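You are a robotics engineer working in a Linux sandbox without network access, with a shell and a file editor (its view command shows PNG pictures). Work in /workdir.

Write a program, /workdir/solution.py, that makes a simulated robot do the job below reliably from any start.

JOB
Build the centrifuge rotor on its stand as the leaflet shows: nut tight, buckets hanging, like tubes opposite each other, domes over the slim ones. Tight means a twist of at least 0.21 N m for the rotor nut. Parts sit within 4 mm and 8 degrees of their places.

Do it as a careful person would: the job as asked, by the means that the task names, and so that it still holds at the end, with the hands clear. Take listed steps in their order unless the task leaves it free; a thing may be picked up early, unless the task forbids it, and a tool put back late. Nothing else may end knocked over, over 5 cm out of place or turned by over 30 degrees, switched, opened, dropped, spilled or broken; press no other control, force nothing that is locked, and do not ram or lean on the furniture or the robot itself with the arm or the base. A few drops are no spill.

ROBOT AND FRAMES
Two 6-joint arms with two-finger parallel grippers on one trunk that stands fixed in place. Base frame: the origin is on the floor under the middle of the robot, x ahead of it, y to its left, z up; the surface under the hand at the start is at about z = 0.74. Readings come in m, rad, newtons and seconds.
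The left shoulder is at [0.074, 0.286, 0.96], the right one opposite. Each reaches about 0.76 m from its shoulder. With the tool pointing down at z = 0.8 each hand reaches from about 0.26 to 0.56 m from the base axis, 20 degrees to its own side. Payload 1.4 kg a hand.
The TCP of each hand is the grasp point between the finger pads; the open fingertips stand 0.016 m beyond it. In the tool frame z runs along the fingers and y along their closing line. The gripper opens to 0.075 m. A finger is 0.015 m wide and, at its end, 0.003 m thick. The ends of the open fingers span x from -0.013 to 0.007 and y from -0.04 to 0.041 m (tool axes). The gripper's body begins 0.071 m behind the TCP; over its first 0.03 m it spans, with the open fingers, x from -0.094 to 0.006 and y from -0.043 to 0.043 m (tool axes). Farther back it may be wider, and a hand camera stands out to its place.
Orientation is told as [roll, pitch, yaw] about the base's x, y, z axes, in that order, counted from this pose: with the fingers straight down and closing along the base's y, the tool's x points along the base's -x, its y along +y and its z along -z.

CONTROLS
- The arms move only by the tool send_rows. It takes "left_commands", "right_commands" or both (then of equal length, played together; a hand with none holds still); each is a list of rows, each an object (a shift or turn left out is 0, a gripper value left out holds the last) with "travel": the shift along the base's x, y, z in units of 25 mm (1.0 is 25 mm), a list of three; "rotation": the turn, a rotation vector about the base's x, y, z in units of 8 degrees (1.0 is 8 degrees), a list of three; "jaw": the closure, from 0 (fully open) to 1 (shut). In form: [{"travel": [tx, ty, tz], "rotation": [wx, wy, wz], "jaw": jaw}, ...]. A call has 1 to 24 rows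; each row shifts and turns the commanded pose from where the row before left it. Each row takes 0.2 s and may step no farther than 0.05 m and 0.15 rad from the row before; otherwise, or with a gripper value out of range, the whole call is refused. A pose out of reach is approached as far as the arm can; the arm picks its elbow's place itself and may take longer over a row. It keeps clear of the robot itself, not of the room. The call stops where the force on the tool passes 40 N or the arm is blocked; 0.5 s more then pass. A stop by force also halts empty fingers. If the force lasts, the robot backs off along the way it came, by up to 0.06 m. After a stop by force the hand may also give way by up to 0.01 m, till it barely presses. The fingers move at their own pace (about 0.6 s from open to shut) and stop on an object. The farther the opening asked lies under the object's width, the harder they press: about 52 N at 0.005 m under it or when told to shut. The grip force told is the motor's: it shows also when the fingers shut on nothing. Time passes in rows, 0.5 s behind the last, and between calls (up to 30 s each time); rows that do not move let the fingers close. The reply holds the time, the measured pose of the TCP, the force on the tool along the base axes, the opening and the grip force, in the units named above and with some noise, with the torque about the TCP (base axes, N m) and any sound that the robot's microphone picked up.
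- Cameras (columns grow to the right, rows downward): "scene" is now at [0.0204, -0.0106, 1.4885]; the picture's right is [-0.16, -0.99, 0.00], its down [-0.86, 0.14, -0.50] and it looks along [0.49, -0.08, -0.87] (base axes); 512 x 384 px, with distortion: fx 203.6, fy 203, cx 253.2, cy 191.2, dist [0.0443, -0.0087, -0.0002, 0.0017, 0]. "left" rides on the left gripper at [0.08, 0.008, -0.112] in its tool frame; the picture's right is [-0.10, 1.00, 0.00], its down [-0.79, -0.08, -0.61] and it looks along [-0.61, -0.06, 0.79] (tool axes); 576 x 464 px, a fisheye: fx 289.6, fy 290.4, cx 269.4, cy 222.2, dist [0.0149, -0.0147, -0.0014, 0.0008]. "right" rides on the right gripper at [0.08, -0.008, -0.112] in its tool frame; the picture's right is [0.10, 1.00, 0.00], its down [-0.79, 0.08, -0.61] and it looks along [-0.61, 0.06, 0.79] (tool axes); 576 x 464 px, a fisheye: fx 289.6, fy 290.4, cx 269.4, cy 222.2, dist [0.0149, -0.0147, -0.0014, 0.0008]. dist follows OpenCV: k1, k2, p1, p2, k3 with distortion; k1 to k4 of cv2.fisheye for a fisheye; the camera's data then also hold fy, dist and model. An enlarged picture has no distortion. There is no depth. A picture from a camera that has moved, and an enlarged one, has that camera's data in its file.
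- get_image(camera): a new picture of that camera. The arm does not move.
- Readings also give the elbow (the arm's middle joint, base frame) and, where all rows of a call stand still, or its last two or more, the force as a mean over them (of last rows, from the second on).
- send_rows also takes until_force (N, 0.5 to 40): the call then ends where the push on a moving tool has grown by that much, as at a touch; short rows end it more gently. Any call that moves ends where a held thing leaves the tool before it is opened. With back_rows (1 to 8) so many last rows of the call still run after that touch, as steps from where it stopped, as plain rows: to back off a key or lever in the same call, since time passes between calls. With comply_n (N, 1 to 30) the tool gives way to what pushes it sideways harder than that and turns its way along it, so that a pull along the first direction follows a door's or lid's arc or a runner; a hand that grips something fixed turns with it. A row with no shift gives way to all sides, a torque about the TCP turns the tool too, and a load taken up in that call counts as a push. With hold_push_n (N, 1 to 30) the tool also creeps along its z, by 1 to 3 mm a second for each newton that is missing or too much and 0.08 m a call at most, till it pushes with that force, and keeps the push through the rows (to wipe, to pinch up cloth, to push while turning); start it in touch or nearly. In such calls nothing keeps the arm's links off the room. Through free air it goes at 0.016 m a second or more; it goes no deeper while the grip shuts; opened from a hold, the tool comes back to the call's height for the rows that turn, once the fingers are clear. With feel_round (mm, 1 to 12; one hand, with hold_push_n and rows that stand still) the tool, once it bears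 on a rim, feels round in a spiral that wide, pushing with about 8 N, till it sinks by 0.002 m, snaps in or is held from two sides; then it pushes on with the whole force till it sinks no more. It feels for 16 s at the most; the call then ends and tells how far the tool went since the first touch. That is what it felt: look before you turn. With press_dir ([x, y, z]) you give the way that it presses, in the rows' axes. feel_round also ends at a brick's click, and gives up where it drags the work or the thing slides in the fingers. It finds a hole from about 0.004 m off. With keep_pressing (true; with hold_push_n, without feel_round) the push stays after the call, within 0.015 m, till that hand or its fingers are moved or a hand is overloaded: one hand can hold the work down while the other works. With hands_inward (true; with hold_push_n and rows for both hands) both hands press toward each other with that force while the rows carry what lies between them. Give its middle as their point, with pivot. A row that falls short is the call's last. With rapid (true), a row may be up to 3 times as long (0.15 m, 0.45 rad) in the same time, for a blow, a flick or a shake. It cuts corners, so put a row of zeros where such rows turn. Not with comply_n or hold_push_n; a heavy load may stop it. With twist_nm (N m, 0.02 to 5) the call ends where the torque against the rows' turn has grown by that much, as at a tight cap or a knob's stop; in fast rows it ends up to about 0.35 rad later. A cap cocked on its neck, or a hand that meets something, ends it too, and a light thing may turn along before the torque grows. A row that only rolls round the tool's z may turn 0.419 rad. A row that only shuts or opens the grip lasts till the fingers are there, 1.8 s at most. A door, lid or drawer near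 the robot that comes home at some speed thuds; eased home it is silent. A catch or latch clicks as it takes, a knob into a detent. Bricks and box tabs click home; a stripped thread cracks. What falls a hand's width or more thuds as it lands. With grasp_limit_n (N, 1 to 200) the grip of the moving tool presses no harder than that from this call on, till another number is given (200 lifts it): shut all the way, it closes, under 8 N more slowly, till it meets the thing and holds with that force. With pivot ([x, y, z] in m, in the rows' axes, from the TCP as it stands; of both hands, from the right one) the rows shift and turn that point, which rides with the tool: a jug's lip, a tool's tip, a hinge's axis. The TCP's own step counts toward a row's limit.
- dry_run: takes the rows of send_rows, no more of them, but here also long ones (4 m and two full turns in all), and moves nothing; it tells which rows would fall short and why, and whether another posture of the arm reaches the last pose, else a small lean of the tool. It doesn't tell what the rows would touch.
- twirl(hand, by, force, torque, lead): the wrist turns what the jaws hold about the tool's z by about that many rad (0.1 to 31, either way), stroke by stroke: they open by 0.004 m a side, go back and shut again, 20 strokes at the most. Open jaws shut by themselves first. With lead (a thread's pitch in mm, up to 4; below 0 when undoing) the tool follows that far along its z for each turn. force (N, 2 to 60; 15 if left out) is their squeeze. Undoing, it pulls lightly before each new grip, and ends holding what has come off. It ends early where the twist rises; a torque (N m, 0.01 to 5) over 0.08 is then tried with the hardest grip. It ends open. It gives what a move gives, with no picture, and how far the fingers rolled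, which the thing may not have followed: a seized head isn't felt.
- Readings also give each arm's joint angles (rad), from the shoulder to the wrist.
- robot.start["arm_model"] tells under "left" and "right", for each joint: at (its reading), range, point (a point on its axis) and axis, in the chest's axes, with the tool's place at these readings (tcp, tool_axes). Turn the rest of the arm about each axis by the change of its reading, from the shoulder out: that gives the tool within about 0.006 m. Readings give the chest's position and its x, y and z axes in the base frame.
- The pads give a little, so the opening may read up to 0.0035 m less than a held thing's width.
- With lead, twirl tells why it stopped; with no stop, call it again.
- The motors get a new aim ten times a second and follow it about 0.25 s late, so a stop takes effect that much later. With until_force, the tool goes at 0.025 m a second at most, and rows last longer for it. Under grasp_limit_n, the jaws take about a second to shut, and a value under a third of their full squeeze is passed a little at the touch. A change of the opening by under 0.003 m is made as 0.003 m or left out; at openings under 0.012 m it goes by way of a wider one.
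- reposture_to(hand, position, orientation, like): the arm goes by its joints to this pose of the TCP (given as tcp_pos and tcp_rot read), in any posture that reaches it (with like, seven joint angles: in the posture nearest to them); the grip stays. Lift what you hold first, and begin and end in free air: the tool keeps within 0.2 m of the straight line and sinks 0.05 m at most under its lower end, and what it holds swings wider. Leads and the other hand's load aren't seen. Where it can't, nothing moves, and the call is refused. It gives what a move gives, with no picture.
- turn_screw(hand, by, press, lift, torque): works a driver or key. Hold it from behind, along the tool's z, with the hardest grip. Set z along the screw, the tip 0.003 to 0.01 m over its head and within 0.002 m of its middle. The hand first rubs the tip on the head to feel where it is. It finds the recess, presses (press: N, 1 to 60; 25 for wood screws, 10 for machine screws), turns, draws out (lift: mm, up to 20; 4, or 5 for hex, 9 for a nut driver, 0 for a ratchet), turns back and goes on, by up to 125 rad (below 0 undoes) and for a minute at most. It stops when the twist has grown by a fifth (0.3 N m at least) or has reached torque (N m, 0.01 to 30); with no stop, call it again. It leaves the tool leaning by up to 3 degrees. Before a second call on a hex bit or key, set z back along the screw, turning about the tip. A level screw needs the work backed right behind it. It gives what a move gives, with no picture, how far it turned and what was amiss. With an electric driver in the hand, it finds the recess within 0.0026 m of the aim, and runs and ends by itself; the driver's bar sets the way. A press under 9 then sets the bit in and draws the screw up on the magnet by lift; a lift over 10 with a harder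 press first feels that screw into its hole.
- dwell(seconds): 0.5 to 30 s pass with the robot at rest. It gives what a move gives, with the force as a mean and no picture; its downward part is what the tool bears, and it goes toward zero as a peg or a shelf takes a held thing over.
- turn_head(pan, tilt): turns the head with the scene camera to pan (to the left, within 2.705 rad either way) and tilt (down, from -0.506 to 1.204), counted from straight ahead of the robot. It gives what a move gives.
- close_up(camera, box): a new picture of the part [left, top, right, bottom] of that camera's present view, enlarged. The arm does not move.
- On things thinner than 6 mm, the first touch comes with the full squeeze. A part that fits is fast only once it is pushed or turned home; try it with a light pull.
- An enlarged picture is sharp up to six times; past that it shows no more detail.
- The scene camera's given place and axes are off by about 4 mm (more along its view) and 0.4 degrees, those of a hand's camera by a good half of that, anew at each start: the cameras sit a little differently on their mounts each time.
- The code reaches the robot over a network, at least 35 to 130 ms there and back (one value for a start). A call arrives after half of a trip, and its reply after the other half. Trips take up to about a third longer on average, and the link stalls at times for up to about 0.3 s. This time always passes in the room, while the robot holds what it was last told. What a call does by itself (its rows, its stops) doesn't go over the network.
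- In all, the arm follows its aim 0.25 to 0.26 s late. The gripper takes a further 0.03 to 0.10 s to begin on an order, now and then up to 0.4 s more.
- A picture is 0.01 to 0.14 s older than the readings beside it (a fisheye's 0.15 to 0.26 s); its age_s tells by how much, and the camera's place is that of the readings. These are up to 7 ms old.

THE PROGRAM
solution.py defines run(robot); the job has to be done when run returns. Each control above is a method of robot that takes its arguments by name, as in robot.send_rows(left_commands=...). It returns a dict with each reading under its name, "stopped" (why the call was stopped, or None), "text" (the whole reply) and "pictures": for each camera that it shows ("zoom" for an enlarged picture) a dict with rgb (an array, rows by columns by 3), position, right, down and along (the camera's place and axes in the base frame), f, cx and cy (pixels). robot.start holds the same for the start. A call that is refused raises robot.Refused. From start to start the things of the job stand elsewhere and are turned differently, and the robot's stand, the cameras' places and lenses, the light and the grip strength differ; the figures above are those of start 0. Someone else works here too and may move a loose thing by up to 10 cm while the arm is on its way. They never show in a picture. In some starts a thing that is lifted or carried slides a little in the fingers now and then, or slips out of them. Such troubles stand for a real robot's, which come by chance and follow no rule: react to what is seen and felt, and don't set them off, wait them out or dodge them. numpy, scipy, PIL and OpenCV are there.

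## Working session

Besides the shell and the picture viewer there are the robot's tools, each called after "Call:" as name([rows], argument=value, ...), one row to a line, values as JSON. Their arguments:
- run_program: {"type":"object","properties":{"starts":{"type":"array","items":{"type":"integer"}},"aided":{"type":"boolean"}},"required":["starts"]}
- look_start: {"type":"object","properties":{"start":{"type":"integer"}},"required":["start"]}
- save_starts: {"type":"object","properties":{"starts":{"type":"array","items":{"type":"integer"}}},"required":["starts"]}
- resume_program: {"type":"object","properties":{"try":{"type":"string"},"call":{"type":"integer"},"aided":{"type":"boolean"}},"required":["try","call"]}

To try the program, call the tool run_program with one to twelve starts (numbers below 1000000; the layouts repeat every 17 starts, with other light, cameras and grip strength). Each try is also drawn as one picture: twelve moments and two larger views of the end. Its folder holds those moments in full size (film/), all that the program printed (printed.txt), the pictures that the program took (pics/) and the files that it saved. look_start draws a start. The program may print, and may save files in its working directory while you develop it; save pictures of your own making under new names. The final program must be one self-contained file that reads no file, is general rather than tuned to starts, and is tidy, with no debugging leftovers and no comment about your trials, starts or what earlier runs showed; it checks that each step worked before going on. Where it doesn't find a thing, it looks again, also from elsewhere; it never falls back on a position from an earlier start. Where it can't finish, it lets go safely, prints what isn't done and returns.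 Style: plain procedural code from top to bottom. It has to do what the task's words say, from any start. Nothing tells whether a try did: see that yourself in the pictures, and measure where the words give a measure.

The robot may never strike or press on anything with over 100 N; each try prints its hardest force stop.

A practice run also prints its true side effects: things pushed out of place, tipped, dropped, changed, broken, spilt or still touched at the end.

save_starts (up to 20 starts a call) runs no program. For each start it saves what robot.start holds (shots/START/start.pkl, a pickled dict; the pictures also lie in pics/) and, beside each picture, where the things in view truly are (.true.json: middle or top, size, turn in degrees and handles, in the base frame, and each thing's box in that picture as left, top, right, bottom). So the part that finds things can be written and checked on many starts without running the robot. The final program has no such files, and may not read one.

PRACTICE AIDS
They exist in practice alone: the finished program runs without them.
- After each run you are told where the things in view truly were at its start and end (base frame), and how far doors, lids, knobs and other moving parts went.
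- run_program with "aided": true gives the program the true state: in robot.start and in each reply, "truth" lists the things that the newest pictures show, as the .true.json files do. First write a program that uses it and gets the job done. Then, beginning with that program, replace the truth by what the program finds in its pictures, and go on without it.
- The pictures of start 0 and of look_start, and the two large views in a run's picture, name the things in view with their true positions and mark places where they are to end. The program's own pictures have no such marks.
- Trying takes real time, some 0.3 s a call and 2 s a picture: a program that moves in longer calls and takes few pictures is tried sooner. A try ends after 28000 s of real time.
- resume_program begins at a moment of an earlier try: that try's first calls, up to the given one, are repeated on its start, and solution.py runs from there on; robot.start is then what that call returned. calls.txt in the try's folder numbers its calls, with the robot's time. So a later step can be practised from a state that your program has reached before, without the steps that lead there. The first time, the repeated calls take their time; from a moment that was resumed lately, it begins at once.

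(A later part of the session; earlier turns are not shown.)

View /workdir/view/a.png

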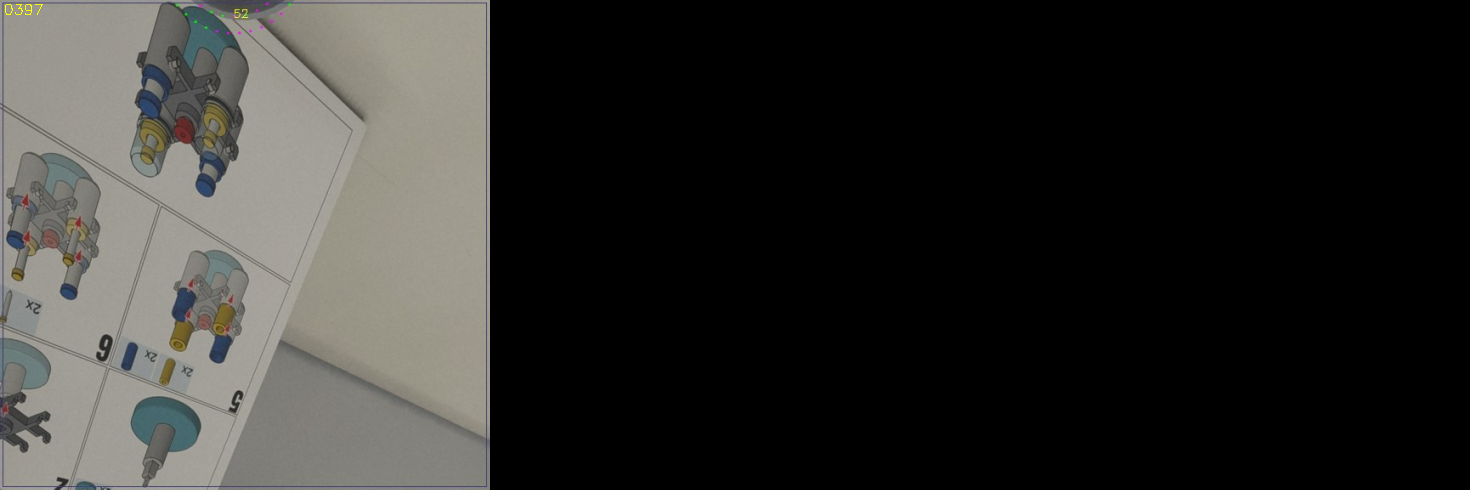

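```bash
cd /workdir && ls && wc -l src/*.py && cat src/a_base.py src/b_shapes.py
```

```text
__pycache__
lib.py
main.py
pics
runs
shots
solution.py
src
src_022
start0
tools
view
  168 src/a_base.py
  142 src/b_shapes.py
  549 src/c_vision.py
  154 src/d_motion.py
  165 src/e_plan.py
  410 src/f_steps.py
   82 src/z_run.py
 1670 total
"""Builds the swing-out rotor on its stand, guided by the two hand cameras."""
import time

import cv2
import numpy as np
from scipy.linalg import block_diag
from scipy.spatial.transform import Rotation

MM = 0.001
DEG = np.pi / 180
TABLE = 0.74
UP = np.array([0.0, 0.0, 1.0])
FINGERS_DOWN = np.diag([-1.0, 1.0, -1.0])
ON_ITS_SIDE = np.array([[0.0, 0, 1], [0, 1, 0], [-1, 0, 0]])  # the axes of a part that lies with its top along x
SIGN = {'left': 1, 'right': -1}
OVERHEAD = 0.022  # room kept over things on the way
TIGHT = 0.38  # N m on the nut: well over what is asked, well under what turns the stand
MATCH = 0.45  # share of a thing's edges that a picture must show for the thing to count as seen

# The robot, its last readings, the things it knows of and their joint covariance.
world = {}


# ---------------------------------------------------------------- poses

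def rotation(vector):
    return Rotation.from_rotvec(vector).as_matrix()


def frame(position, axes=np.eye(3)):
    """A 4 x 4 pose, or a stack of them."""
    position, axes = np.asarray(position, float), np.asarray(axes)
    pose = np.zeros(np.broadcast_shapes(position.shape[:-1], axes.shape[:-2]) + (4, 4))
    pose[..., :3, :3], pose[..., :3, 3], pose[..., 3, 3] = axes, position, 1
    return pose


def turned(angle):
    return rotation(np.multiply.outer(angle, UP))


def tool_axes(tilt, heading):
    """Fingers leaning from straight down toward the heading, closing on a level line."""
    return turned(heading) @ rotation(np.multiply.outer(tilt, [0, -1, 0])) @ FINGERS_DOWN


def nudged(pose, twist):
    """The pose shifted by twist[:3] and turned about its own origin by twist[3:]."""
    return frame(pose[:3, 3] + twist[:3], rotation(twist[3:]) @ pose[:3, :3])


def twist_between(start, goal):
    turn = Rotation.from_matrix(goal[:3, :3] @ start[:3, :3].T).as_rotvec()
    return np.r_[goal[:3, 3] - start[:3, 3], turn]


def raised(pose, height):
    return frame(pose[..., :3, 3] + height * UP, pose[..., :3, :3])


def placed(pose, points):
    return points @ np.swapaxes(pose[..., :3, :3], -1, -2) + pose[..., None, :3, 3]


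def yaw_of(pose):
    return np.arctan2(pose[1, 0] - pose[0, 1], pose[0, 0] + pose[1, 1])


def heading_of(pose):
    """The heading of a tool pose, told by its closing line."""
    return np.arctan2(-pose[0, 1], pose[1, 1])


def unit(vectors):
    return vectors / np.maximum(np.linalg.norm(vectors, axis=-1, keepdims=True), 1e-12)


def wrapped(angle, period=2 * np.pi):
    return (angle + period / 2) % period - period / 2


# ---------------------------------------------------------------- the arms

def outward(side, point):
    return np.arctan2(point[1] - 0.3 * SIGN[side], point[0] - 0.06)


def distance_from(side, pose):
    return np.hypot(pose[0, 3] - 0.06, pose[1, 3] - 0.3 * SIGN[side])


def posture(side, pose):
    """Points and axes of the six joints at a tool pose, and the room left to the arm's limits (about rad)."""
    upper, fore = 0.264, 0.2523
    base = np.array([0.06, 0.3 * SIGN[side], 0.96])
    along = pose[..., :3, 2]
    wrist = pose[..., :3, 3] - 0.044 * pose[..., :3, 0] - 0.1663 * along
    out = unit((wrist - base) * [1, 1, 0])
    across = np.cross(UP, out)
    sideways = (along * across).sum(-1)
    drop = unit(along - sideways[..., None] * across)
    shoulder, knuckle = base + 0.02 * out, wrist - 0.074 * drop
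    far, high = ((knuckle - shoulder) * out).sum(-1), (knuckle - shoulder)[..., 2]
    span = np.hypot(far, high)
    bend = np.arccos(np.clip((span ** 2 - upper ** 2 - fore ** 2) / (2 * upper * fore), -1, 1))
    lean = np.arctan2(far, high) - np.arctan2(fore * np.sin(bend), upper + fore * np.cos(bend))
    elbow = shoulder + upper * (np.sin(lean)[..., None] * out + np.cos(lean)[..., None] * UP)
    pitch = np.arctan2((drop * out).sum(-1), drop[..., 2]) % (2 * np.pi) - lean - bend - 0.2402
    swing = np.cross(across, drop)
    roll = np.arccos(np.clip((swing * pose[..., :3, 0]).sum(-1), -1, 1))
    camera = pose[..., :3, 3] + 0.087 * pose[..., :3, 0] - 0.121 * along
    off_trunk = np.maximum(camera[..., 0] - 0.177, camera[..., 2] - 0.878)
    room = np.min([8 * (0.51 - span), 15 * off_trunk, 2.9 - bend, 1.53 + lean, 1.53 - abs(pitch),
                   1.5 - np.arcsin(np.minimum(abs(sideways), 1)), 2.05 - roll], axis=0)
    return [base, shoulder, elbow, knuckle, wrist, wrist], [UP, across, across, across, swing, along], room


# Spread of what parts the true tool from its readings: joint offsets, sag under gravity, shift and
# turn of the arm's base, of the tool, and a rest that belongs to the present posture alone.
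ARM_SPREAD = np.r_[np.array([1, 1, 1, 3, 1.5, 2]) * DEG, [0.025] * 3,
                   np.repeat([20 * MM, 0.4 * DEG, 3 * MM, 0.5 * DEG, 1.0 * MM, 0.15 * DEG], 3)]
ARM_SIZE = len(ARM_SPREAD)
ARM_SLOT = {'left': slice(0, ARM_SIZE), 'right': slice(ARM_SIZE, 2 * ARM_SIZE)}


def error_basis(side, reading):
    """How each of an arm's error terms moves the tool at this reading (6 x ARM_SIZE)."""
    points, axes, _ = posture(side, reading)
    turns = np.array([np.r_[np.cross(axis, reading[:3, 3] - point), axis]
                      for point, axis in zip(points + points[:1] * 3, axes + list(np.eye(3)))]).T
    sag = -turns[:, 1:4] * turns[2, 1:4]
    return np.hstack([turns[:, :6], sag, np.eye(6, 3), turns[:, 6:], np.kron(np.eye(2), reading[:3, :3]), np.eye(6)])


def arm_covariance(side):
    """Before any picture: the error terms may be large, but together they shift the tool by little."""
    cov = np.diag(ARM_SPREAD ** 2)
    shift = error_basis(side, frame([0.38, 0.2 * SIGN[side], 0.92], tool_axes(0.3, 0)))[:3]
    return cov - cov @ shift.T @ np.linalg.solve(shift @ cov @ shift.T + (7 * MM) ** 2 * np.eye(3), shift @ cov)


def true_pose(side, reading):
    return nudged(reading, error_basis(side, reading) @ world['errors'][ARM_SLOT[side]])


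def reading_for(side, pose):
    """The reading at which the tool truly has this pose."""
    reading = pose
    for _ in range(4):
        reading = nudged(reading, twist_between(true_pose(side, reading), pose))
    return reading


def note(reply):
    world['reply'] = reply
    for side in SIGN:
        axes = Rotation.from_euler('xyz', reply[side + '_tcp_rot']).as_matrix() @ FINGERS_DOWN
        world['reading'][side] = frame(reply[side + '_tcp_pos'] + axes @ world['bias'][side], axes)


def tool_now(side):
    return true_pose(side, world['reading'][side])


def opening(side):
    return world['reply'][side + '_grip_width']


# ---------------------------------------------------------------- shapes of the parts (mm, from the foot's middle)

def line(start, end, gap=3.5):
    """Points on a straight edge, each followed by its direction."""
    start, end = np.array(start, float), np.array(end, float)
    count = max(2, round(np.linalg.norm(end - start) / gap))
    share = 0.06 + 0.88 * (np.arange(count) + 0.5) / count
    return np.c_[(start + share[:, None] * (end - start)) * MM, np.tile(unit(end - start), (count, 1))]


def ring(radius, height, gap=3.5):
    angle = np.linspace(0, 2 * np.pi, max(12, round(2 * np.pi * radius / gap)), endpoint=False)
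    x, y = np.cos(angle), np.sin(angle)
    return np.c_[radius * MM * x, radius * MM * y, height * MM + 0 * x, -y, x, 0 * x]


def outline(eye, radius, foot, top, gap=3.5):
    """The two sides of an upright cylinder as the eye sees them."""
    sides = [np.zeros((0, 6))]
    for sign in (1, -1) if np.hypot(*eye[:2]) > 1.3 * radius * MM else ():
        angle = np.arctan2(eye[1], eye[0]) + sign * np.arccos(radius * MM / np.hypot(*eye[:2]))
        rim = radius * np.array([np.cos(angle), np.sin(angle), 0])
        sides.append(line(rim + foot * UP, rim + top * UP, gap))
    return np.vstack(sides)


def moved(pose, edges):
    return np.c_[placed(pose, edges[:, :3]), edges[:, 3:] @ pose[:3, :3].T]


def copies(edges, matrices):
    return np.vstack([moved(frame([0, 0, 0], matrix), np.vstack(edges)) for matrix in matrices])


def patch(toward, sideways, heights):
    """Points (toward the camera, sideways, up) where a part is tried for its colour."""
    return np.array([[x, y, z] for x in toward for y in sideways for z in heights]) * MM


def shape(radius, height, edges, walls, boxes=(), keys=(), period=0, marks=(), clear=None, pins=()):
    """walls: upright cylinders (radius, foot, top). boxes: pairs of opposite corners. pins: poses of trunnion pins.

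    keys are the edges that tell the part's turn, which repeats with the period.
    marks pair a colour with points that have it; the clear points do not have the first of these colours.
    """
    return dict(radius=radius * MM, height=height * MM, edges=np.vstack(edges), walls=np.reshape(walls, (-1, 3)) * MM,
                boxes=np.sort(np.reshape(boxes, (-1, 2, 3)), axis=1) * MM, keys=np.reshape(keys, (-1, 6)),
                period=period, marks=marks, clear=clear, pins=pins)


QUARTERS = [turned(k * np.pi / 2) for k in range(4)]
EIGHTHS = QUARTERS + [quarter @ np.diag([1, -1, 1]) for quarter in QUARTERS]


def stand_shape():
    square = [line([8, 8, 85], [8, 8, 109.5], 2), line([8, -8, 109.5], [8, 8, 109.5], 2),
              line([8, -8, 84.8], [8, 8, 84.8], 2), line([6, -6, 112.7], [6, 6, 112.7], 2)]
    return shape(59.5, 129, [ring(59.5, 0.3, 6), ring(59.5, 19.2, 6), ring(17.9, 19.5), ring(17.8, 84.7)],
                 [(59.5, 0, 19.2), (17.9, 19.5, 84.7), (4, 113, 128.5)],
                 [[-8, -8, 85], [8, 8, 109.5], [-6, -6, 109.5], [6, 6, 112.7]], copies(square, QUARTERS), np.pi / 2,
                 [('teal', np.r_[patch([-12, 12], [-52, -40, 40, 52], [20]), patch([35, 50], [-20, 0, 20], [20])])],
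                 np.r_[patch([0], [-70, 70], [10]), patch([70], [0], [0])])


def yoke_shape():
    inner, outer, top = 28.1, 36.65, 17.7
    arm = []
    for y in (inner, outer):
        arm += [line([outer, y, top], [65.8, y, top], 6), line([outer, y, 0], [91.7, y, 0], 6),
                line([69.3, y, 7.8], [80.3, y, 7.8], 5), line([69.3, y, 7.8], [69.3, y, 14]), line([80.3, y, 7.8], [80.3, y, 14]),
                line([84, y, top], [91.7, y, top]), line([91.7, y, 0], [91.7, y, top], 6)]
    arm += [line([x, inner, z], [x, outer, z]) for x, z in ((91.7, top), (91.7, 0), (84, top), (65.8, top))]
    arm += [line([outer, 0, z], [outer, inner, z], 6) for z in (0, top)] + [line([8.3, 0, 29.8], [8.3, 8.3, 29.8])]
    blocks = np.array([[[start, inner, 0], [end, outer, z]] for start, end, z in
                       ((outer, 66, top), (66, 69.3, 14), (69.3, 80.3, 7.8), (80.3, 84, 14), (84, 91.7, top))])
    boxes = np.vstack([[[[-outer, -outer, 0], [outer, outer, top]]]] + [blocks @ matrix.T for matrix in EIGHTHS])
    return shape(99, 30, [ring(20.9, 29.8)], [(20.9, top, 29.8)], boxes, copies(arm, EIGHTHS), np.pi / 2,
                 [('slate', np.r_[ring(34, 18, 12), ring(18, 30, 9)][:, :3])], ring(115, 0, 40)[:, :3])


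def bucket_shape():
    pins = [frame([0, 0, 67.75 * MM], rotation([turn, 0, 0])) for turn in (-np.pi / 2, np.pi / 2)]
    keys = np.vstack([moved(pin, np.r_[ring(4, 39, 1.3), ring(4.6, 26.9, 1.8), ring(8.8, 24.7, 3)]) for pin in pins])
    return shape(24.9, 87.8, [ring(24.9, 87.8, 5), ring(23, 87.8, 1.8), ring(23.7, 3.3, 3)], [(24.9, 6, 87.8), (22, 0, 6)],
                 [[[-3.7, 22 * sign, 64], [3.7, 38.5 * sign, 71.5]] for sign in (1, -1)], keys, np.pi,
                 [('shade', ring(16, 88, 8)[:, :3]), ('grey', patch([22], [-14, 0, 14], [10, 30, 50]))],
                 ring(30, 88, 14)[:, :3], pins)


def adapter_shape(bore, colour):
    marks = np.r_[patch([15], [-15, 0, 15], [6, 30, 55, 80]), ring(19, 95, 15)[:, :3]]
    return shape(21.2, 94.7, [ring(21.25, 94.7), ring(bore, 94.7), ring(20.2, 0.5)], [(21.2, 3, 94.7)], marks=[(colour, marks)],
                 clear=np.r_[patch([0], [-28, 28], [15, 80]), patch([30], [0], [0]), patch([-30], [0], [95])])


def tube_shape(cap, body, colour):
    return shape(cap, 117.3, [ring(cap, 117.3, 2.5), ring(cap, 106.6, 2.5)], [(cap, 106.6, 117.3), (body, 20, 106.6)],
                 marks=[(colour, np.r_[ring(0.6 * cap, 117), ring(0.6 * cap, 111)][:, :3]),
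                        ('orange', patch([22], [-25, -12, 0, 12, 25], [30, 50]))],
                 clear=np.r_[patch([0], [-cap - 6, cap + 6], [113]), patch([body], [0], [85, 95]), patch([-cap - 8], [0], [120])])


def nut_shape():
    return shape(15.4, 18.9, [ring(15.45, 18.9, 2), ring(15.4, 4.7, 2), ring(4.2, 18.9, 2)], [(15.35, 4.7, 18.9)],
                 marks=[('red', ring(11, 17)[:, :3])], clear=ring(25, 11, 12)[:, :3])


def dome_shape():
    return shape(28.6, 60.2, [ring(28.6, 1.2), ring(28.6, 8.3), ring(25.5, 55.8, 8), ring(21.9, 60.2)], [(28.6, 1, 8.3), (25.5, 8.3, 56)],
                 marks=[('smoke', np.r_[ring(18, 58, 9)[:, :3], patch([18], [-14, 0, 14], [20, 35])])],
                 clear=np.r_[patch([0], [-33, 33], [20, 50]), patch([36], [0], [0]), patch([-34], [0], [58])])


# A finger from the tip back: tool z, tool x of the edge away from the camera, thickness.
FINGER = np.array([[16, -4.5, 2.5], [0, -17, 4.9], [-10, -23, 6.8], [-20, -30, 10], [-30, -36, 14.5],
                   [-40, -43, 18.6], [-50, -53, 23.5]])


def fingers_shape():
    """The outline of the wide-open fingers as their own camera sees it, in the tool frame."""
    inner = [[x, 37.5, z] for z, x, _ in FINGER[:6]]
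    outer = [[6, 37.5 + thickness, z] for z, _, thickness in FINGER[:6]]
    edges = [line(a, b, 2) for path in (inner, outer) for a, b in zip(path, path[1:])]
    return shape(0, 0, [copies(edges, EIGHTHS[::4])], [])


SHAPES = {'fingers': fingers_shape(), 'stand': stand_shape(), 'yoke': yoke_shape(), 'nut': nut_shape(),
          'bucket': bucket_shape(), 'dome': dome_shape(),
          'yellow adapter': adapter_shape(10.25, 'yellow'), 'blue adapter': adapter_shape(16.4, 'blue'),
          'slim tube': tube_shape(10.7, 7.9, 'yellow'), 'wide tube': tube_shape(17.05, 13.85, 'blue')}
COUNTS = {'stand': 1, 'blue adapter': 2, 'yellow adapter': 2, 'yoke': 1, 'dome': 2, 'nut': 1, 'bucket': 4,
          'wide tube': 2, 'slim tube': 2}
TOPPLING = ['blue adapter', 'yellow adapter', 'dome', 'bucket', 'wide tube', 'slim tube']  # parts that may come to lie on their side

# Least and most (brightness, red over green, blue over green), as logarithms against the table's own colour.
COLOURS = {'teal': ((-2, -0.7, 0.08), (0.3, -0.29, 0.29)), 'blue': ((-2.5, -1, 0.26), (0.2, -0.12, 1)),
           'yellow': ((-2, 0.03, -2.5), (0.4, 0.27, -0.38)), 'red': ((-2, 0.45, -0.22), (0.3, 2.5, 0.3)),
           'orange': ((-2, 0.3, -1.2), (0.2, 0.95, -0.24)),
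           'slate': ((-1.6, -0.11, 0.055), (-0.15, 0.01, 0.24)), 'smoke': ((-1.2, -0.28, 0.05), (0.1, -0.1, 0.22)),
           'shade': ((-2.5, -0.11, 0.035), (-0.3, 0.03, 0.22)), 'grey': ((-0.9, -0.06, -0.04), (-0.03, 0.03, 0.05))}
```

```bash
cd /workdir && cat src/c_vision.py
```

```text
# ---------------------------------------------------------------- what is known of the things

def add_thing(kind, pose, spread, hand=None):
    """Starts to track a thing. Its pose is in the base frame, or in the tool's while a hand has it."""
    size = len(world['cov'])
    world['cov'] = np.pad(world['cov'], (0, 6))
    thing = dict(SHAPES[kind], kind=kind, slot=slice(size, size + 6), mounted=False, keyed=False)
    world['things'].append(thing)
    set_pose(thing, pose, spread, hand)
    return thing


def set_pose(thing, pose, spread, hand=None):
    """Forgets where a thing was, and expects it within the spread of this pose."""
    world['cov'][thing['slot']] = world['cov'][:, thing['slot']] = 0
    thing.update(pose=pose, hand=hand, match=None, doubt=np.zeros(6))
    doubt(thing, spread)


def doubt(thing, spread):
    """Allows for a thing having moved: (sideways, up, tilt, turn) in mm and degrees."""
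    sideways, up, tilt, turn = spread
    sigma = np.array([sideways * MM, sideways * MM, up * MM, tilt * DEG, tilt * DEG, turn * DEG])
    thing['doubt'] = np.hypot(thing['doubt'], sigma)
    world['cov'][thing['slot'], thing['slot']] += own_covariance(thing, sigma)


def own_covariance(thing, sigma):
    axes = np.kron(np.eye(2), thing['pose'][:3, :3] if thing['hand'] else np.eye(3))
    return axes * sigma ** 2 @ axes.T


def forget(thing):
    world['things'] = [other for other in world['things'] if other is not thing]


def known(thing):
    return any(other is thing for other in world['things'])


def of_kind(kind, mounted=None):
    return [thing for thing in world['things'] if thing['kind'] == kind and mounted in (None, thing['mounted'])]


def lacking(kind):
    return len(of_kind(kind)) < COUNTS[kind]


def loose(thing):
    return not thing['hand'] and not thing['mounted']


def lying(thing):
    return not thing['hand'] and abs(thing['pose'][2, 2]) < 0.5


def snapshot():
    return world['errors'].copy(), world['cov'].copy(), [(thing, dict(thing)) for thing in world['things']]


def restore(state):
    world.update(errors=state[0], cov=state[1], things=[thing for thing, _ in state[2]])
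    for thing, contents in state[2]:
        thing.update(contents)


def pose_of(thing, tool):
    return tool @ thing['pose'] if thing['hand'] else thing['pose']


def loosen_arm(side, reading):
    """Lets the posture's own error fade as the arm moves on."""
    step = twist_between(world['looked from'][side], reading)
    kept = np.exp(-0.02 - np.linalg.norm(step[:3]) / 0.25 - np.linalg.norm(step[3:]) / 1.2) ** 0.5
    rest = np.arange(ARM_SLOT[side].stop - 6, ARM_SLOT[side].stop)
    world['errors'][rest] *= kept
    world['cov'][rest] *= kept
    world['cov'][:, rest] *= kept
    world['cov'][rest, rest] += (1 - kept ** 2) * ARM_SPREAD[-6:] ** 2
    world['looked from'][side] = reading
    for thing in world['things']:
        if not thing['hand']:
            world['cov'][thing['slot'], thing['slot']] += np.diag([1, 1, 0.1, 0, 0, 0]) * (1 - kept) * MM ** 2


# ---------------------------------------------------------------- pictures

def camera_pose(picture):
    axes = np.c_[picture['right'], picture['down'], picture['along']]
    return frame(picture['position'], Rotation.from_matrix(axes).as_matrix())


def project(picture, camera, points):
    """Pixels of points; those behind the camera land far outside the picture."""
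    x, y, z = np.moveaxis((points - camera[:3, 3]) @ camera[:3, :3], -1, 0)
    if 'dist' in picture:
        radius = np.maximum(np.hypot(x, y), 1e-9)
        angle = np.arctan2(radius, z)
        scale = angle * np.polyval(np.r_[picture['dist'][::-1], 1], np.minimum(angle, 1.2) ** 2) / radius
    else:
        scale = 1 / np.maximum(z, 1e-4)
    return np.stack([picture['f'] * x * scale + picture['cx'], picture.get('fy', picture['f']) * y * scale + picture['cy']], -1)


def lookup(image, pixels):
    return cv2.remap(image, pixels.astype(np.float32), None, cv2.INTER_LINEAR)


def free_of_gripper(side, picture):
    """1 where the picture shows the room, 0 on the own gripper and in the lens's dark corners."""
    rows, columns = picture['rgb'].shape[:2]
    free = np.zeros((rows, columns), np.uint8)
    free[3:-3, 3:-3] = 1
    if 'dist' in picture:
        y, x = np.ogrid[:rows, :columns]
        free[np.hypot(x - picture['cx'], y - picture['cy']) > 1.03 * picture['f']] = 0
    half = opening(side) / MM / 2
    slices = [[[[x, sign * y, z] for x in (far - 1.5, 7) for y in (half - 1, half + thickness + 1.5)]
               for z, far, thickness in np.vstack([FINGER[0] + [1, 0, 0], FINGER[1:], [-70, -80, 16]])] for sign in (1, -1)]
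    solids = [a + b for finger in slices for a, b in zip(finger, finger[1:])]
    solids += [[[x, y, z] for x in (-94, 8) for y in (-50, 0, 50) for z in (-58, -110)]]
    for solid in solids:
        pixels = project(picture, world['mount'][side], placed(world['fingers'][side]['pose'], np.array(solid) * MM))
        cv2.fillConvexPoly(free, cv2.convexHull(np.clip(pixels, -9000, 9000).round().astype(np.int32)), 0)
    return free.astype(np.float32)


def prepare(side, picture):
    """Adds the tool's reading, the gradients and the fields of edge direction at three blurs."""
    picture = dict(picture, side=side, reading=camera_pose(picture) @ np.linalg.inv(world['mount'][side]))
    picture['smooth'] = cv2.GaussianBlur(picture['rgb'].astype(np.float32), (0, 0), 1.0)
    level = cv2.blur(cv2.blur(picture['smooth'].mean(2), (15, 15)), (15, 15))[..., None] + 20
    gx, gy = (cv2.Sobel(picture['smooth'], cv2.CV_32F, dx, 1 - dx, scale=1 / 8) / level for dx in (1, 0))
    picture.update(gx=gx, gy=gy, free=free_of_gripper(side, picture))
    gx, gy = gx - cv2.blur(gx, (13, 13)), gy - cv2.blur(gy, (13, 13))
    xx, xy, yy = (cv2.transform(a * b, np.ones((1, 3))) for a, b in ((gx, gx), (gx, gy), (gy, gy)))
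    strength = np.sqrt(xx + yy) + 1e-6
    weight = (strength / (cv2.dilate(strength, np.ones((7, 7))) + 0.012)) ** 3
    if not world['fingers'][side]['doubt'].any():
        weight *= picture['free']
    field = np.dstack([xx - yy, 2 * xy]) * (weight / strength ** 2)[..., None]
    picture['fields'] = [cv2.GaussianBlur(field, (0, 0), blur) * np.hypot(1, blur) for blur in (4, 2, 0.8)]
    return picture


def viewpoint(picture):
    """The true poses of the tool and its camera, as far as they are known."""
    tool = true_pose(picture['side'], picture['reading'])
    return tool, tool @ world['mount'][picture['side']]


def hidden(points, eye, thing, pose):
    """Which points the thing's solids hide from the eye."""
    inside = 0.5 * MM
    start = (points - pose[:3, 3]) @ pose[:3, :3]
    ray = (eye - points) @ pose[:3, :3] + 1e-9
    radius, foot, top = thing['walls'].T[:, :, None]
    a, b = (ray[:, :2] ** 2).sum(1), (start[:, :2] * ray[:, :2]).sum(1)
    half = np.sqrt(np.maximum(b * b - a * ((start[:, :2] ** 2).sum(1) - (radius - inside) ** 2), 0))
    levels = np.sort([(foot + inside - start[:, 2]) / ray[:, 2], (top - inside - start[:, 2]) / ray[:, 2]], axis=0)
    behind = np.maximum((-b - half) / a, levels[0]).clip(0) < np.minimum((half - b) / a, levels[1]).clip(None, 1)
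    low, high = (thing['boxes'][:, None, 0] + inside - start) / ray, (thing['boxes'][:, None, 1] - inside - start) / ray
    boxed = np.minimum(low, high).max(2).clip(0) < np.maximum(low, high).min(2).clip(None, 1)
    return behind.any(0) | boxed.any(0)


def contour(thing, pose, eye, keys_only):
    """A thing's own edges and the outlines of its walls, without those that it hides itself."""
    local = (eye - pose[:3, 3]) @ pose[:3, :3]
    pins = [moved(pin, outline((local - pin[:3, 3]) @ pin[:3, :3], 4.55, 27, 38.5, 1.2)) for pin in thing['pins']]
    edges = np.vstack([thing['keys']] + pins)
    if not keys_only:
        keys = [edges[::2 if pins else 1]] if thing['keyed'] else []
        edges = np.vstack([thing['edges']] + [outline(local, *wall) for wall in thing['walls'] / MM] + keys)
    return edges[~hidden(placed(pose, edges[:, :3]), eye, thing, pose)]


def visible_edges(picture, thing, keys_only=False):
    tool, camera = viewpoint(picture)
    pose, eye = pose_of(thing, tool), camera[:3, 3]
    edges = contour(thing, pose, eye, keys_only)
    points = placed(pose, edges[:, :3])
    pixels = project(picture, camera, points)
    shown = lookup(picture['free'], pixels[None])[0] > 0.9
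    if thing['kind'] == 'fingers':
        shown = ((pixels > 3) & (pixels < np.array(picture['free'].shape[::-1]) - 3)).all(1) & (opening(picture['side']) > 0.0745)
    if thing['kind'].endswith('tube') and not thing['hand'] and not lying(thing):
        shown &= points[:, 2] > TABLE + 0.065
    for other in world['things']:
        if other['slot'] != thing['slot'] and other['hand'] in (None, picture['side']) and shown.any():
            shown[shown] = ~hidden(points[shown], eye, other, pose_of(other, tool))
    return edges[shown]


def linearised(picture, thing, edges):
    """Pixels and normals of a thing's edges, and how the pixels move with the thing and with the arm's errors."""
    tool, camera = viewpoint(picture)
    pose = pose_of(thing, tool)
    points = placed(pose, edges[:, :3])
    pixels = project(picture, camera, points)
    slope = np.stack([project(picture, camera, points + step) - pixels for step in 1e-5 * np.eye(3)], 1) / 1e-5
    normals = unit(np.einsum('nk,nkp->np', edges[:, 3:] @ pose[:3, :3].T, slope))[:, ::-1] * [1, -1]
    slope = slope.transpose(0, 2, 1)
    own = np.concatenate([slope, np.cross((points - pose[:3, 3])[:, None], slope)], 2)
    if thing['hand']:
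        return pixels, normals, own @ np.kron(np.eye(2), tool[:3, :3]), np.zeros((len(edges), 2, ARM_SIZE))
    arm = -np.concatenate([slope, np.cross((points - tool[:3, 3])[:, None], slope)], 2)
    return pixels, normals, own, arm @ error_basis(picture['side'], picture['reading'])


def facing(normals):
    """Edge directions in the form of the picture's fields."""
    x, y = np.moveaxis(normals, -1, 0)
    return np.stack([x * x - y * y, 2 * x * y], -1).astype(np.float32)


def best_shift(picture, pixels, normals, slopes, covariance):
    """Searches widely for the change of state that lays the edges best on the picture's."""
    rng = np.random.default_rng(0)
    some = rng.permutation(len(pixels))[:240]
    pixels, normals, slopes = pixels[some], normals[some], slopes[some]
    variance, axes = np.linalg.eigh(covariance)
    root = axes * np.sqrt(variance.clip(0))
    _, sizes, modes = np.linalg.svd(np.einsum('np,npk->nk', normals, slopes) @ root / np.sqrt(len(some)), full_matrices=False)
    modes = root @ modes[:6][sizes[:6] > 0.5].T
    if not modes.size:
        return np.zeros(len(root))
    moves = (slopes @ modes).astype(np.float32)
    tries = rng.normal(size=(1500, modes.shape[1])) * rng.uniform(0.3, 1.4, (1500, 1))
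    for level, jitter in ((0, 3.0), (0, 2.0), (1, 1.2), (2, 0.6), (2, 0)):
        found = lookup(picture['fields'][level], pixels + np.tensordot(tries.astype(np.float32), moves, (1, 2)))
        score = found.reshape(len(tries), -1) @ facing(normals).ravel() / len(some) - 0.004 * (tries ** 2).sum(1)
        best = tries[np.argsort(-score)[:25]]
        tries = np.repeat(best, 16, 0)
        tries = np.vstack([best, tries + rng.normal(size=tries.shape) * np.minimum(jitter / sizes[:modes.shape[1]], 0.6)])
    return modes @ tries[0]


def gradients(picture, pixels, normals, steps):
    """The picture's gradient across and along each edge, at these steps along its normal."""
    probes = pixels[:, None] + normals[:, None] * steps[:, None]
    gx, gy = lookup(picture['gx'], probes), lookup(picture['gy'], probes)
    nx, ny = normals.T[:, :, None, None]
    return np.linalg.norm(gx * nx + gy * ny, axis=2), np.linalg.norm(gy * nx - gx * ny, axis=2)


def edge_offsets(picture, pixels, normals, window):
    """How far along each normal the picture has a fitting edge, and whether it has one."""
    steps = np.arange(-np.ceil(window) - 0.5, np.ceil(window) + 0.6, 0.5)
    across, along = gradients(picture, pixels, normals, steps)
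    before, here, after = across[:, :-2], across[:, 1:-1], across[:, 2:]
    peaks = (here > before) & (here >= after) & (here > 2.2 * along[:, 1:-1]) & (here > 0.012)
    score = peaks * np.sqrt(here) * np.exp(-0.5 * (steps[1:-1] / (0.6 * window)) ** 2)
    best = np.arange(len(pixels)), score.argmax(1)
    between = (before[best] - after[best]) / np.minimum(before[best] - 2 * here[best] + after[best], -1e-9)
    return steps[1:-1][best[1]] + 0.25 * between.clip(-1, 1), score[best] > 0


def shift_state(before, change):
    errors, poses = before
    world['errors'] = errors + change[:len(errors)]
    for thing, pose in poses:
        thing['pose'] = nudged(pose, change[thing['slot']])


def in_view(picture, things):
    views = [(thing, visible_edges(picture, thing)) for thing in things if thing['hand'] in (None, picture['side'])]
    return [(thing, edges) for thing, edges in views if len(edges) >= 16]


def fit(picture, things):
    """Lays the things' edges on the picture's: an iterated Kalman step on their poses and the arm's errors.

    Each thing's 'match' becomes the share of its edges that were found, or None if it is not in view.
    """
    arm, cov = ARM_SLOT[picture['side']], world['cov']
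    before = world['errors'].copy(), [(thing, thing['pose']) for thing in world['things']]
    change = np.zeros(len(cov))
    views = in_view(picture, things)
    steady = [(thing, edges) for thing, edges in views if not thing['hand'] and not thing['doubt'].any()]
    if steady:
        parts = [linearised(picture, thing, edges) for thing, edges in steady]
        slopes = [np.zeros((len(part[0]), 2, len(cov))) for part in parts]
        for (thing, _), part, slope in zip(steady, parts, slopes):
            slope[..., thing['slot']], slope[..., arm] = part[2:]
        change = best_shift(picture, np.vstack([p[0] for p in parts]), np.vstack([p[1] for p in parts]), np.vstack(slopes), cov)
        shift_state(before, change)
    for thing, edges in views:
        if thing['doubt'].any():
            spread = own_covariance(thing, thing['doubt'])
            change[thing['slot']] += best_shift(picture, *linearised(picture, thing, edges)[:3], spread)
    shift_state(before, change)
    for thing in things:
        thing['match'] = None
    views = in_view(picture, [thing for thing, _ in views])
    for window in (4, 3, 2, 2, 2, 1.5):
        information, pull = np.zeros_like(cov), np.zeros(len(cov))
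        for thing, edges in views:
            pixels, normals, own, by_arm = linearised(picture, thing, edges)
            slope = np.einsum('np,npk->nk', normals, np.concatenate([own, by_arm], 2))
            per_mm = np.linalg.norm(slope[:, :3], axis=1) * MM
            scale = max(1, 0.35 * np.median(per_mm))
            offsets, found = edge_offsets(picture, pixels, normals, window * scale)
            thing['match'] = np.mean(found & (abs(offsets) < 1.5 * scale))
            if window < 3 and thing['match'] < MATCH:
                continue
            weight = found / (1 + (2.5 * offsets / window / scale) ** 2) / (0.4 ** 2 + (0.15 * per_mm) ** 2) / (1 + len(edges) / 30)
            slots = np.r_[thing['slot'], arm]
            information[np.ix_(slots, slots)] += slope.T * weight @ slope
            pull[slots] += slope.T @ (weight * offsets)
        after = np.linalg.solve(np.eye(len(cov)) + cov @ information, cov)
        change = after @ (pull + information @ change)
        shift_state(before, change)
    world['cov'] = (after + after.T) / 2
    for thing, _ in views:
        if thing['match'] >= MATCH:
            thing['doubt'] = np.zeros(6)


def key_score(picture, thing, edges, slack):
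    """How well a thing's keys lie on the picture's edges when all may shift together by the slack (pixels)."""
    shifts = np.stack(np.meshgrid(*[np.arange(-slack, slack + 1)] * 2), -1).reshape(-1, 1, 2)
    pixels, normals, _, _ = linearised(picture, thing, edges)
    return (lookup(picture['fields'][2], pixels + shifts) * facing(normals)).sum((1, 2)).max()


def pin_score(picture, thing, edges, slack):
    """The same for the faint pins, which count only for what they show beyond the plain wall below them."""
    strengths = []
    for drop in (0, 22, 34):
        pixels, normals, _, _ = linearised(picture, thing, edges - np.r_[drop * MM * UP, 0, 0, 0])
        across, along = gradients(picture, pixels, normals, np.arange(-slack, slack + 1))
        strength = (across - 1.5 * along).max(1).clip(0)
        strengths.append(strength / (strength + 0.01))
    return (strengths[0] - np.maximum(*strengths[1:])).sum()


def find_turn(picture, thing, slack=2):
    """Tries the turns of a thing that has keys, finely round a known one, and takes the best if it stands out."""
    angles = np.arange(-30, 31) * DEG if thing['keyed'] else np.arange(0, thing['period'], 2.5 * DEG)
    trials = [dict(thing, pose=thing['pose'] @ frame([0, 0, 0], turned(angle))) for angle in angles]
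    views = [(trial, visible_edges(picture, trial, keys_only=True)) for trial in trials]
    score = pin_score if thing['pins'] else key_score
    scores = np.array([score(picture, *view, slack) / np.sqrt(len(view[1])) if len(view[1]) > 8 else 0 for view in views])
    others = scores[abs(wrapped(angles - angles[scores.argmax()], thing['period'])) > 14 * DEG]
    if scores.max() > (max(1.3 * others.max(), 1.2) if thing['pins'] else 0):
        thing.update(pose=trials[scores.argmax()]['pose'], keyed=True)
        doubt(thing, (0, 0, 0, 2 + slack / 2))


def colour_masks(picture):
    """For each colour, where the picture has it outside the things that are known."""
    tool, camera = viewpoint(picture)
    table = np.stack(np.meshgrid(np.arange(0.3, 0.6, 0.01), np.arange(-0.5, 0.45, 0.01), [TABLE]), -1)[:, :, 0]
    pixels = project(picture, camera, table)
    shades = lookup(picture['smooth'], pixels)[lookup(picture['free'], pixels) > 0.9]
    if len(shades) < 50:
        shades = picture['smooth'][picture['free'] > 0]
    white = np.median(shades[shades.sum(1) >= np.median(shades.sum(1))], axis=0)
    tint = np.log((picture['smooth'] + 8) / (white + 8)) @ np.float32([[1 / 3, 1, 0], [1 / 3, -1, -1], [1 / 3, 0, 1]])
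    return {name: cv2.inRange(tint, *limits) / np.float32(255) * picture['free'] for name, limits in COLOURS.items()}


def unexplained(picture):
    tool, camera = viewpoint(picture)
    left = picture['free'].copy()
    for thing in world['things']:
        if seen(thing) and thing['hand'] in (None, picture['side']):
            for radius, foot, top in thing['walls'] / MM:
                rims = np.r_[ring(radius, foot), ring(radius, top)][:, :3]
                pixels = project(picture, camera, placed(pose_of(thing, tool), rims))
                cv2.fillConvexPoly(left, cv2.convexHull(np.clip(pixels, -9000, 9000).round().astype(np.int32)), 0)
    return left


def colour_score(picture, masks, left, part, places):
    """How well the colours agree with the part standing at each of the places: 1 at best."""
    camera = viewpoint(picture)[1]
    poses = frame(places, turned(np.arctan2(*(camera[:3, 3] - places).T[1::-1])))
    shares = [lookup(masks[colour] * left, project(picture, camera, placed(poses, points))).mean(1)
              for colour, points in part['marks'] + [(part['marks'][0][0], part['clear'])]]
    return np.minimum(shares[0], 2 * shares[-2]) - 0.8 * shares[-1]


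def room_for(kind, places):
    """Whether a part could stand at each of the places without overlapping a known one."""
    free = np.ones(len(places), bool)
    for other in world['things']:
        if loose(other) and not lying(other):
            least = min(SHAPES[kind]['radius'], 0.04) + min(other['radius'], 0.04) - 6 * MM
            free &= np.linalg.norm(places[:, :2] - other['pose'][:2, 3], axis=1) > least
    return free


def likely_places(picture, masks, left, kind):
    """Places on the table where the colours speak for a thing of this kind, the best first."""
    part, camera = SHAPES[kind], viewpoint(picture)[1]
    colour, points = part['marks'][0]
    foot = TABLE + (4 * MM if kind.endswith('tube') else 0)
    places = np.stack(np.meshgrid(np.arange(0.2, 0.78, 0.005), np.arange(-0.64, 0.55, 0.005), [foot]), -1).reshape(-1, 3)
    places = places[(np.linalg.norm(places - camera[:3, 3], axis=1) < 0.55) & room_for(kind, places)]
    pixels = project(picture, camera, places + points[:, 2].mean() * UP)
    places = places[lookup(cv2.blur(masks[colour] * left, (25, 25)), pixels[None])[0] > 0.05]
    score = colour_score(picture, masks, left, part, places) if len(places) else np.zeros(1)
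    best = []
    while len(best) < 5 and score.max() > 0.6:
        best.append(places[score.argmax()])
        score[np.linalg.norm(places - best[-1], axis=1) < 0.03] = 0
    return best


def discover(picture):
    """Looks for the things that are still missing, by colour, and keeps those whose edges fit."""
    masks = colour_masks(picture)
    for kind in COUNTS:
        left = unexplained(picture)
        for place in likely_places(picture, masks, left, kind) if lacking(kind) else []:
            if not lacking(kind) or not room_for(kind, place[None])[0]:
                continue
            before = snapshot()
            thing = add_thing(kind, frame(place), (5, 0.5, 1.5, 0) if kind.endswith('tube') else (5, 0.2, 0.1, 0))
            world['cov'][thing['slot'], thing['slot']] += own_covariance(thing, np.array([0.05, 0.05, 0, 0, 0, 0]))
            if kind == 'yoke':
                find_turn(picture, thing, slack=6)
            fit(picture, [thing])
            place = thing['pose'][None, :3, 3]
            if (thing['match'] or 0) > MATCH + 0.1 and colour_score(picture, masks, left, thing, place)[0] > 0.6:
                left = unexplained(picture)
            else:
                restore(before)


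def outline_score(picture, left, part, middles):
    """How well the picture's edges show both sides and both ends of a part that lies round each of the middles."""
    camera, field = viewpoint(picture)[1], picture['fields'][0] * left[..., None]
    angle = np.r_[np.repeat([0, np.pi], 5), np.tile(np.linspace(0.6, np.pi - 0.6, 5), 2)][:, None]
    along = np.r_[np.tile(np.linspace(-0.4, 0.4, 5), 2), np.repeat([-0.5, 0.5], 5)][:, None]
    scores = []
    for axis in turned(np.arange(16) * np.pi / 16)[:, 0]:
        across = unit(np.cross(axis, camera[:3, 3] - middles))[:, None]
        toward = np.cross(across, axis)
        points = middles[:, None] + part['height'] * along * axis + part['radius'] * (np.cos(angle) * across + np.sin(angle) * toward)
        ways = np.where(abs(along) < 0.5, axis, np.cos(angle) * toward - np.sin(angle) * across)
        pixels = project(picture, camera, points)
        normals = unit(project(picture, camera, points + 0.1 * MM * ways) - pixels)[..., ::-1] * [1, -1]
        shown = (lookup(field, pixels) * facing(normals)).reshape(len(middles), 4, -1).sum(2)
        scores.append(shown.min(1) + 0.5 * shown.mean(1))
    return np.max(scores, axis=0)


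def fallen_spots(picture, kind):
    """Where a part may lie, the best place first: told by its colour or, for the plain buckets, by the outline."""
    part, camera, left = SHAPES[kind], viewpoint(picture)[1], unexplained(picture)
    grid = np.stack(np.meshgrid(np.arange(0.24, 0.7, 0.005), np.arange(-0.64, 0.55, 0.005), [TABLE + part['radius']]), -1)[:, :, 0]
    pixels, away = project(picture, camera, grid), np.linalg.norm(grid - camera[:3, 3], axis=2)
    if kind == 'bucket':
        score = lookup(left, pixels) * (away < 0.6)
        score[score > 0] = 0.8 * outline_score(picture, left, part, grid[score > 0]) if score.any() else 0
    else:
        share = lookup(colour_masks(picture)[part['marks'][0][0]] * left, pixels)
        score = cv2.GaussianBlur(share, (0, 0), 120 * part['radius']) * (away < 0.5)
    best = []
    while len(best) < 4 and score.max() > 0.3:
        best.append(grid.reshape(-1, 3)[score.argmax()])
        score[np.linalg.norm(grid - best[-1], axis=2) < 0.05] = 0
    return best


def ways_to_rest(kind, eye, spot):
    """A part's poses, lying in every direction or standing, at which the eye sees its middle (a tube's cap) at the spot."""
    height = SHAPES[kind]['height'] * (0.96 if kind.endswith('tube') else 0.5)
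    level = frame(spot, turned(np.arange(16) * np.pi / 8) @ ON_ITS_SIDE) @ frame(-height * UP)
    foot = spot + (eye - spot) * (TABLE + height - spot[2]) / (eye - spot)[2] - height * UP
    return [*level] if kind.endswith('tube') else [*level, frame(foot)]


def identify(picture, kind, poses, spread):
    """Tries a part in each of the poses and keeps the one with the most edges in its favour, if that fits well."""
    before = snapshot()
    outcomes = [(12, before, None)]
    for pose in poses:
        thing = add_thing(kind, pose, spread)
        fit(picture, [thing])
        if (thing['match'] or 0) > MATCH + 0.17:
            outcomes.append(((thing['match'] - 0.5) * len(visible_edges(picture, thing)), snapshot(), thing))
        restore(before)
    _, best, thing = max(outcomes, key=lambda outcome: outcome[0])
    restore(best)
    return thing


def look(side, focus=None, radius=0.075):
    """Takes a picture, of everything or enlarged on a ball round the focus, and fits the known things to it."""
    time.sleep(0.3)
    lens, camera = world['lens'][side], tool_now(side) @ world['mount'][side]
    half = np.inf if focus is None else lens['f'] * np.arctan(radius / np.linalg.norm(focus - camera[:3, 3]))
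    if half > 190:
        picture = world['robot'].get_image(camera=side)['pictures'][side]
    else:
        middle = np.clip(project(lens, camera, focus), half, lens['size'] - half)
        picture = world['robot'].close_up(camera=side, box=np.r_[middle - half, middle + half].tolist())['pictures']['zoom']
    if world['fingers'][side]['doubt'].any():
        fit(prepare(side, picture), [world['fingers'][side]])
    picture = prepare(side, picture)
    world['bias'][side] += 0.15 * (np.linalg.inv(world['reading'][side]) @ picture['reading'])[:3, 3]
    world['reading'][side] = picture['reading']
    loosen_arm(side, picture['reading'])
    fit(picture, world['things'])
    return picture


def look_again(picture, thing, spread):
    """Searches a picture more widely for a thing that fits it poorly, and keeps the better fit."""
    before, match = snapshot(), thing['match'] or 0
    if match < 0.62:
        doubt(thing, spread)
        fit(picture, [thing])
        if (thing['match'] or 0) < max(match + 0.1, MATCH + 0.1):
            restore(before)


def look_at(side, thing, spread):
    """An enlarged look at one thing, which may have moved by the spread."""
    picture = look(side, point_on(thing, 700 * thing['height']), max(0.08, 1.15 * thing['radius']))
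    look_again(picture, thing, spread)
    return picture


def missed(thing):
    """Whether the last picture should have shown a thing and did not."""
    return thing['match'] is not None and thing['match'] < MATCH


def seen(thing):
    return thing['match'] is not None and thing['match'] >= MATCH


def point_on(thing, height):
    """The point of a thing's axis at this height (mm) over its foot."""
    pose = tool_now(thing['hand']) @ thing['pose'] if thing['hand'] else thing['pose']
    return pose[:3, 3] + height * MM * pose[:3, 2]


def resting_pose(thing):
    """A thing's pose without its turn about its own axis and without a slight lean, kept true at its top."""
    axes = turned(np.arctan2(*thing['pose'][1::-1, 2])) @ ON_ITS_SIDE if lying(thing) else np.eye(3)
    return frame(point_on(thing, 1000 * thing['height']) - thing['height'] * axes[:, 2], axes)
```

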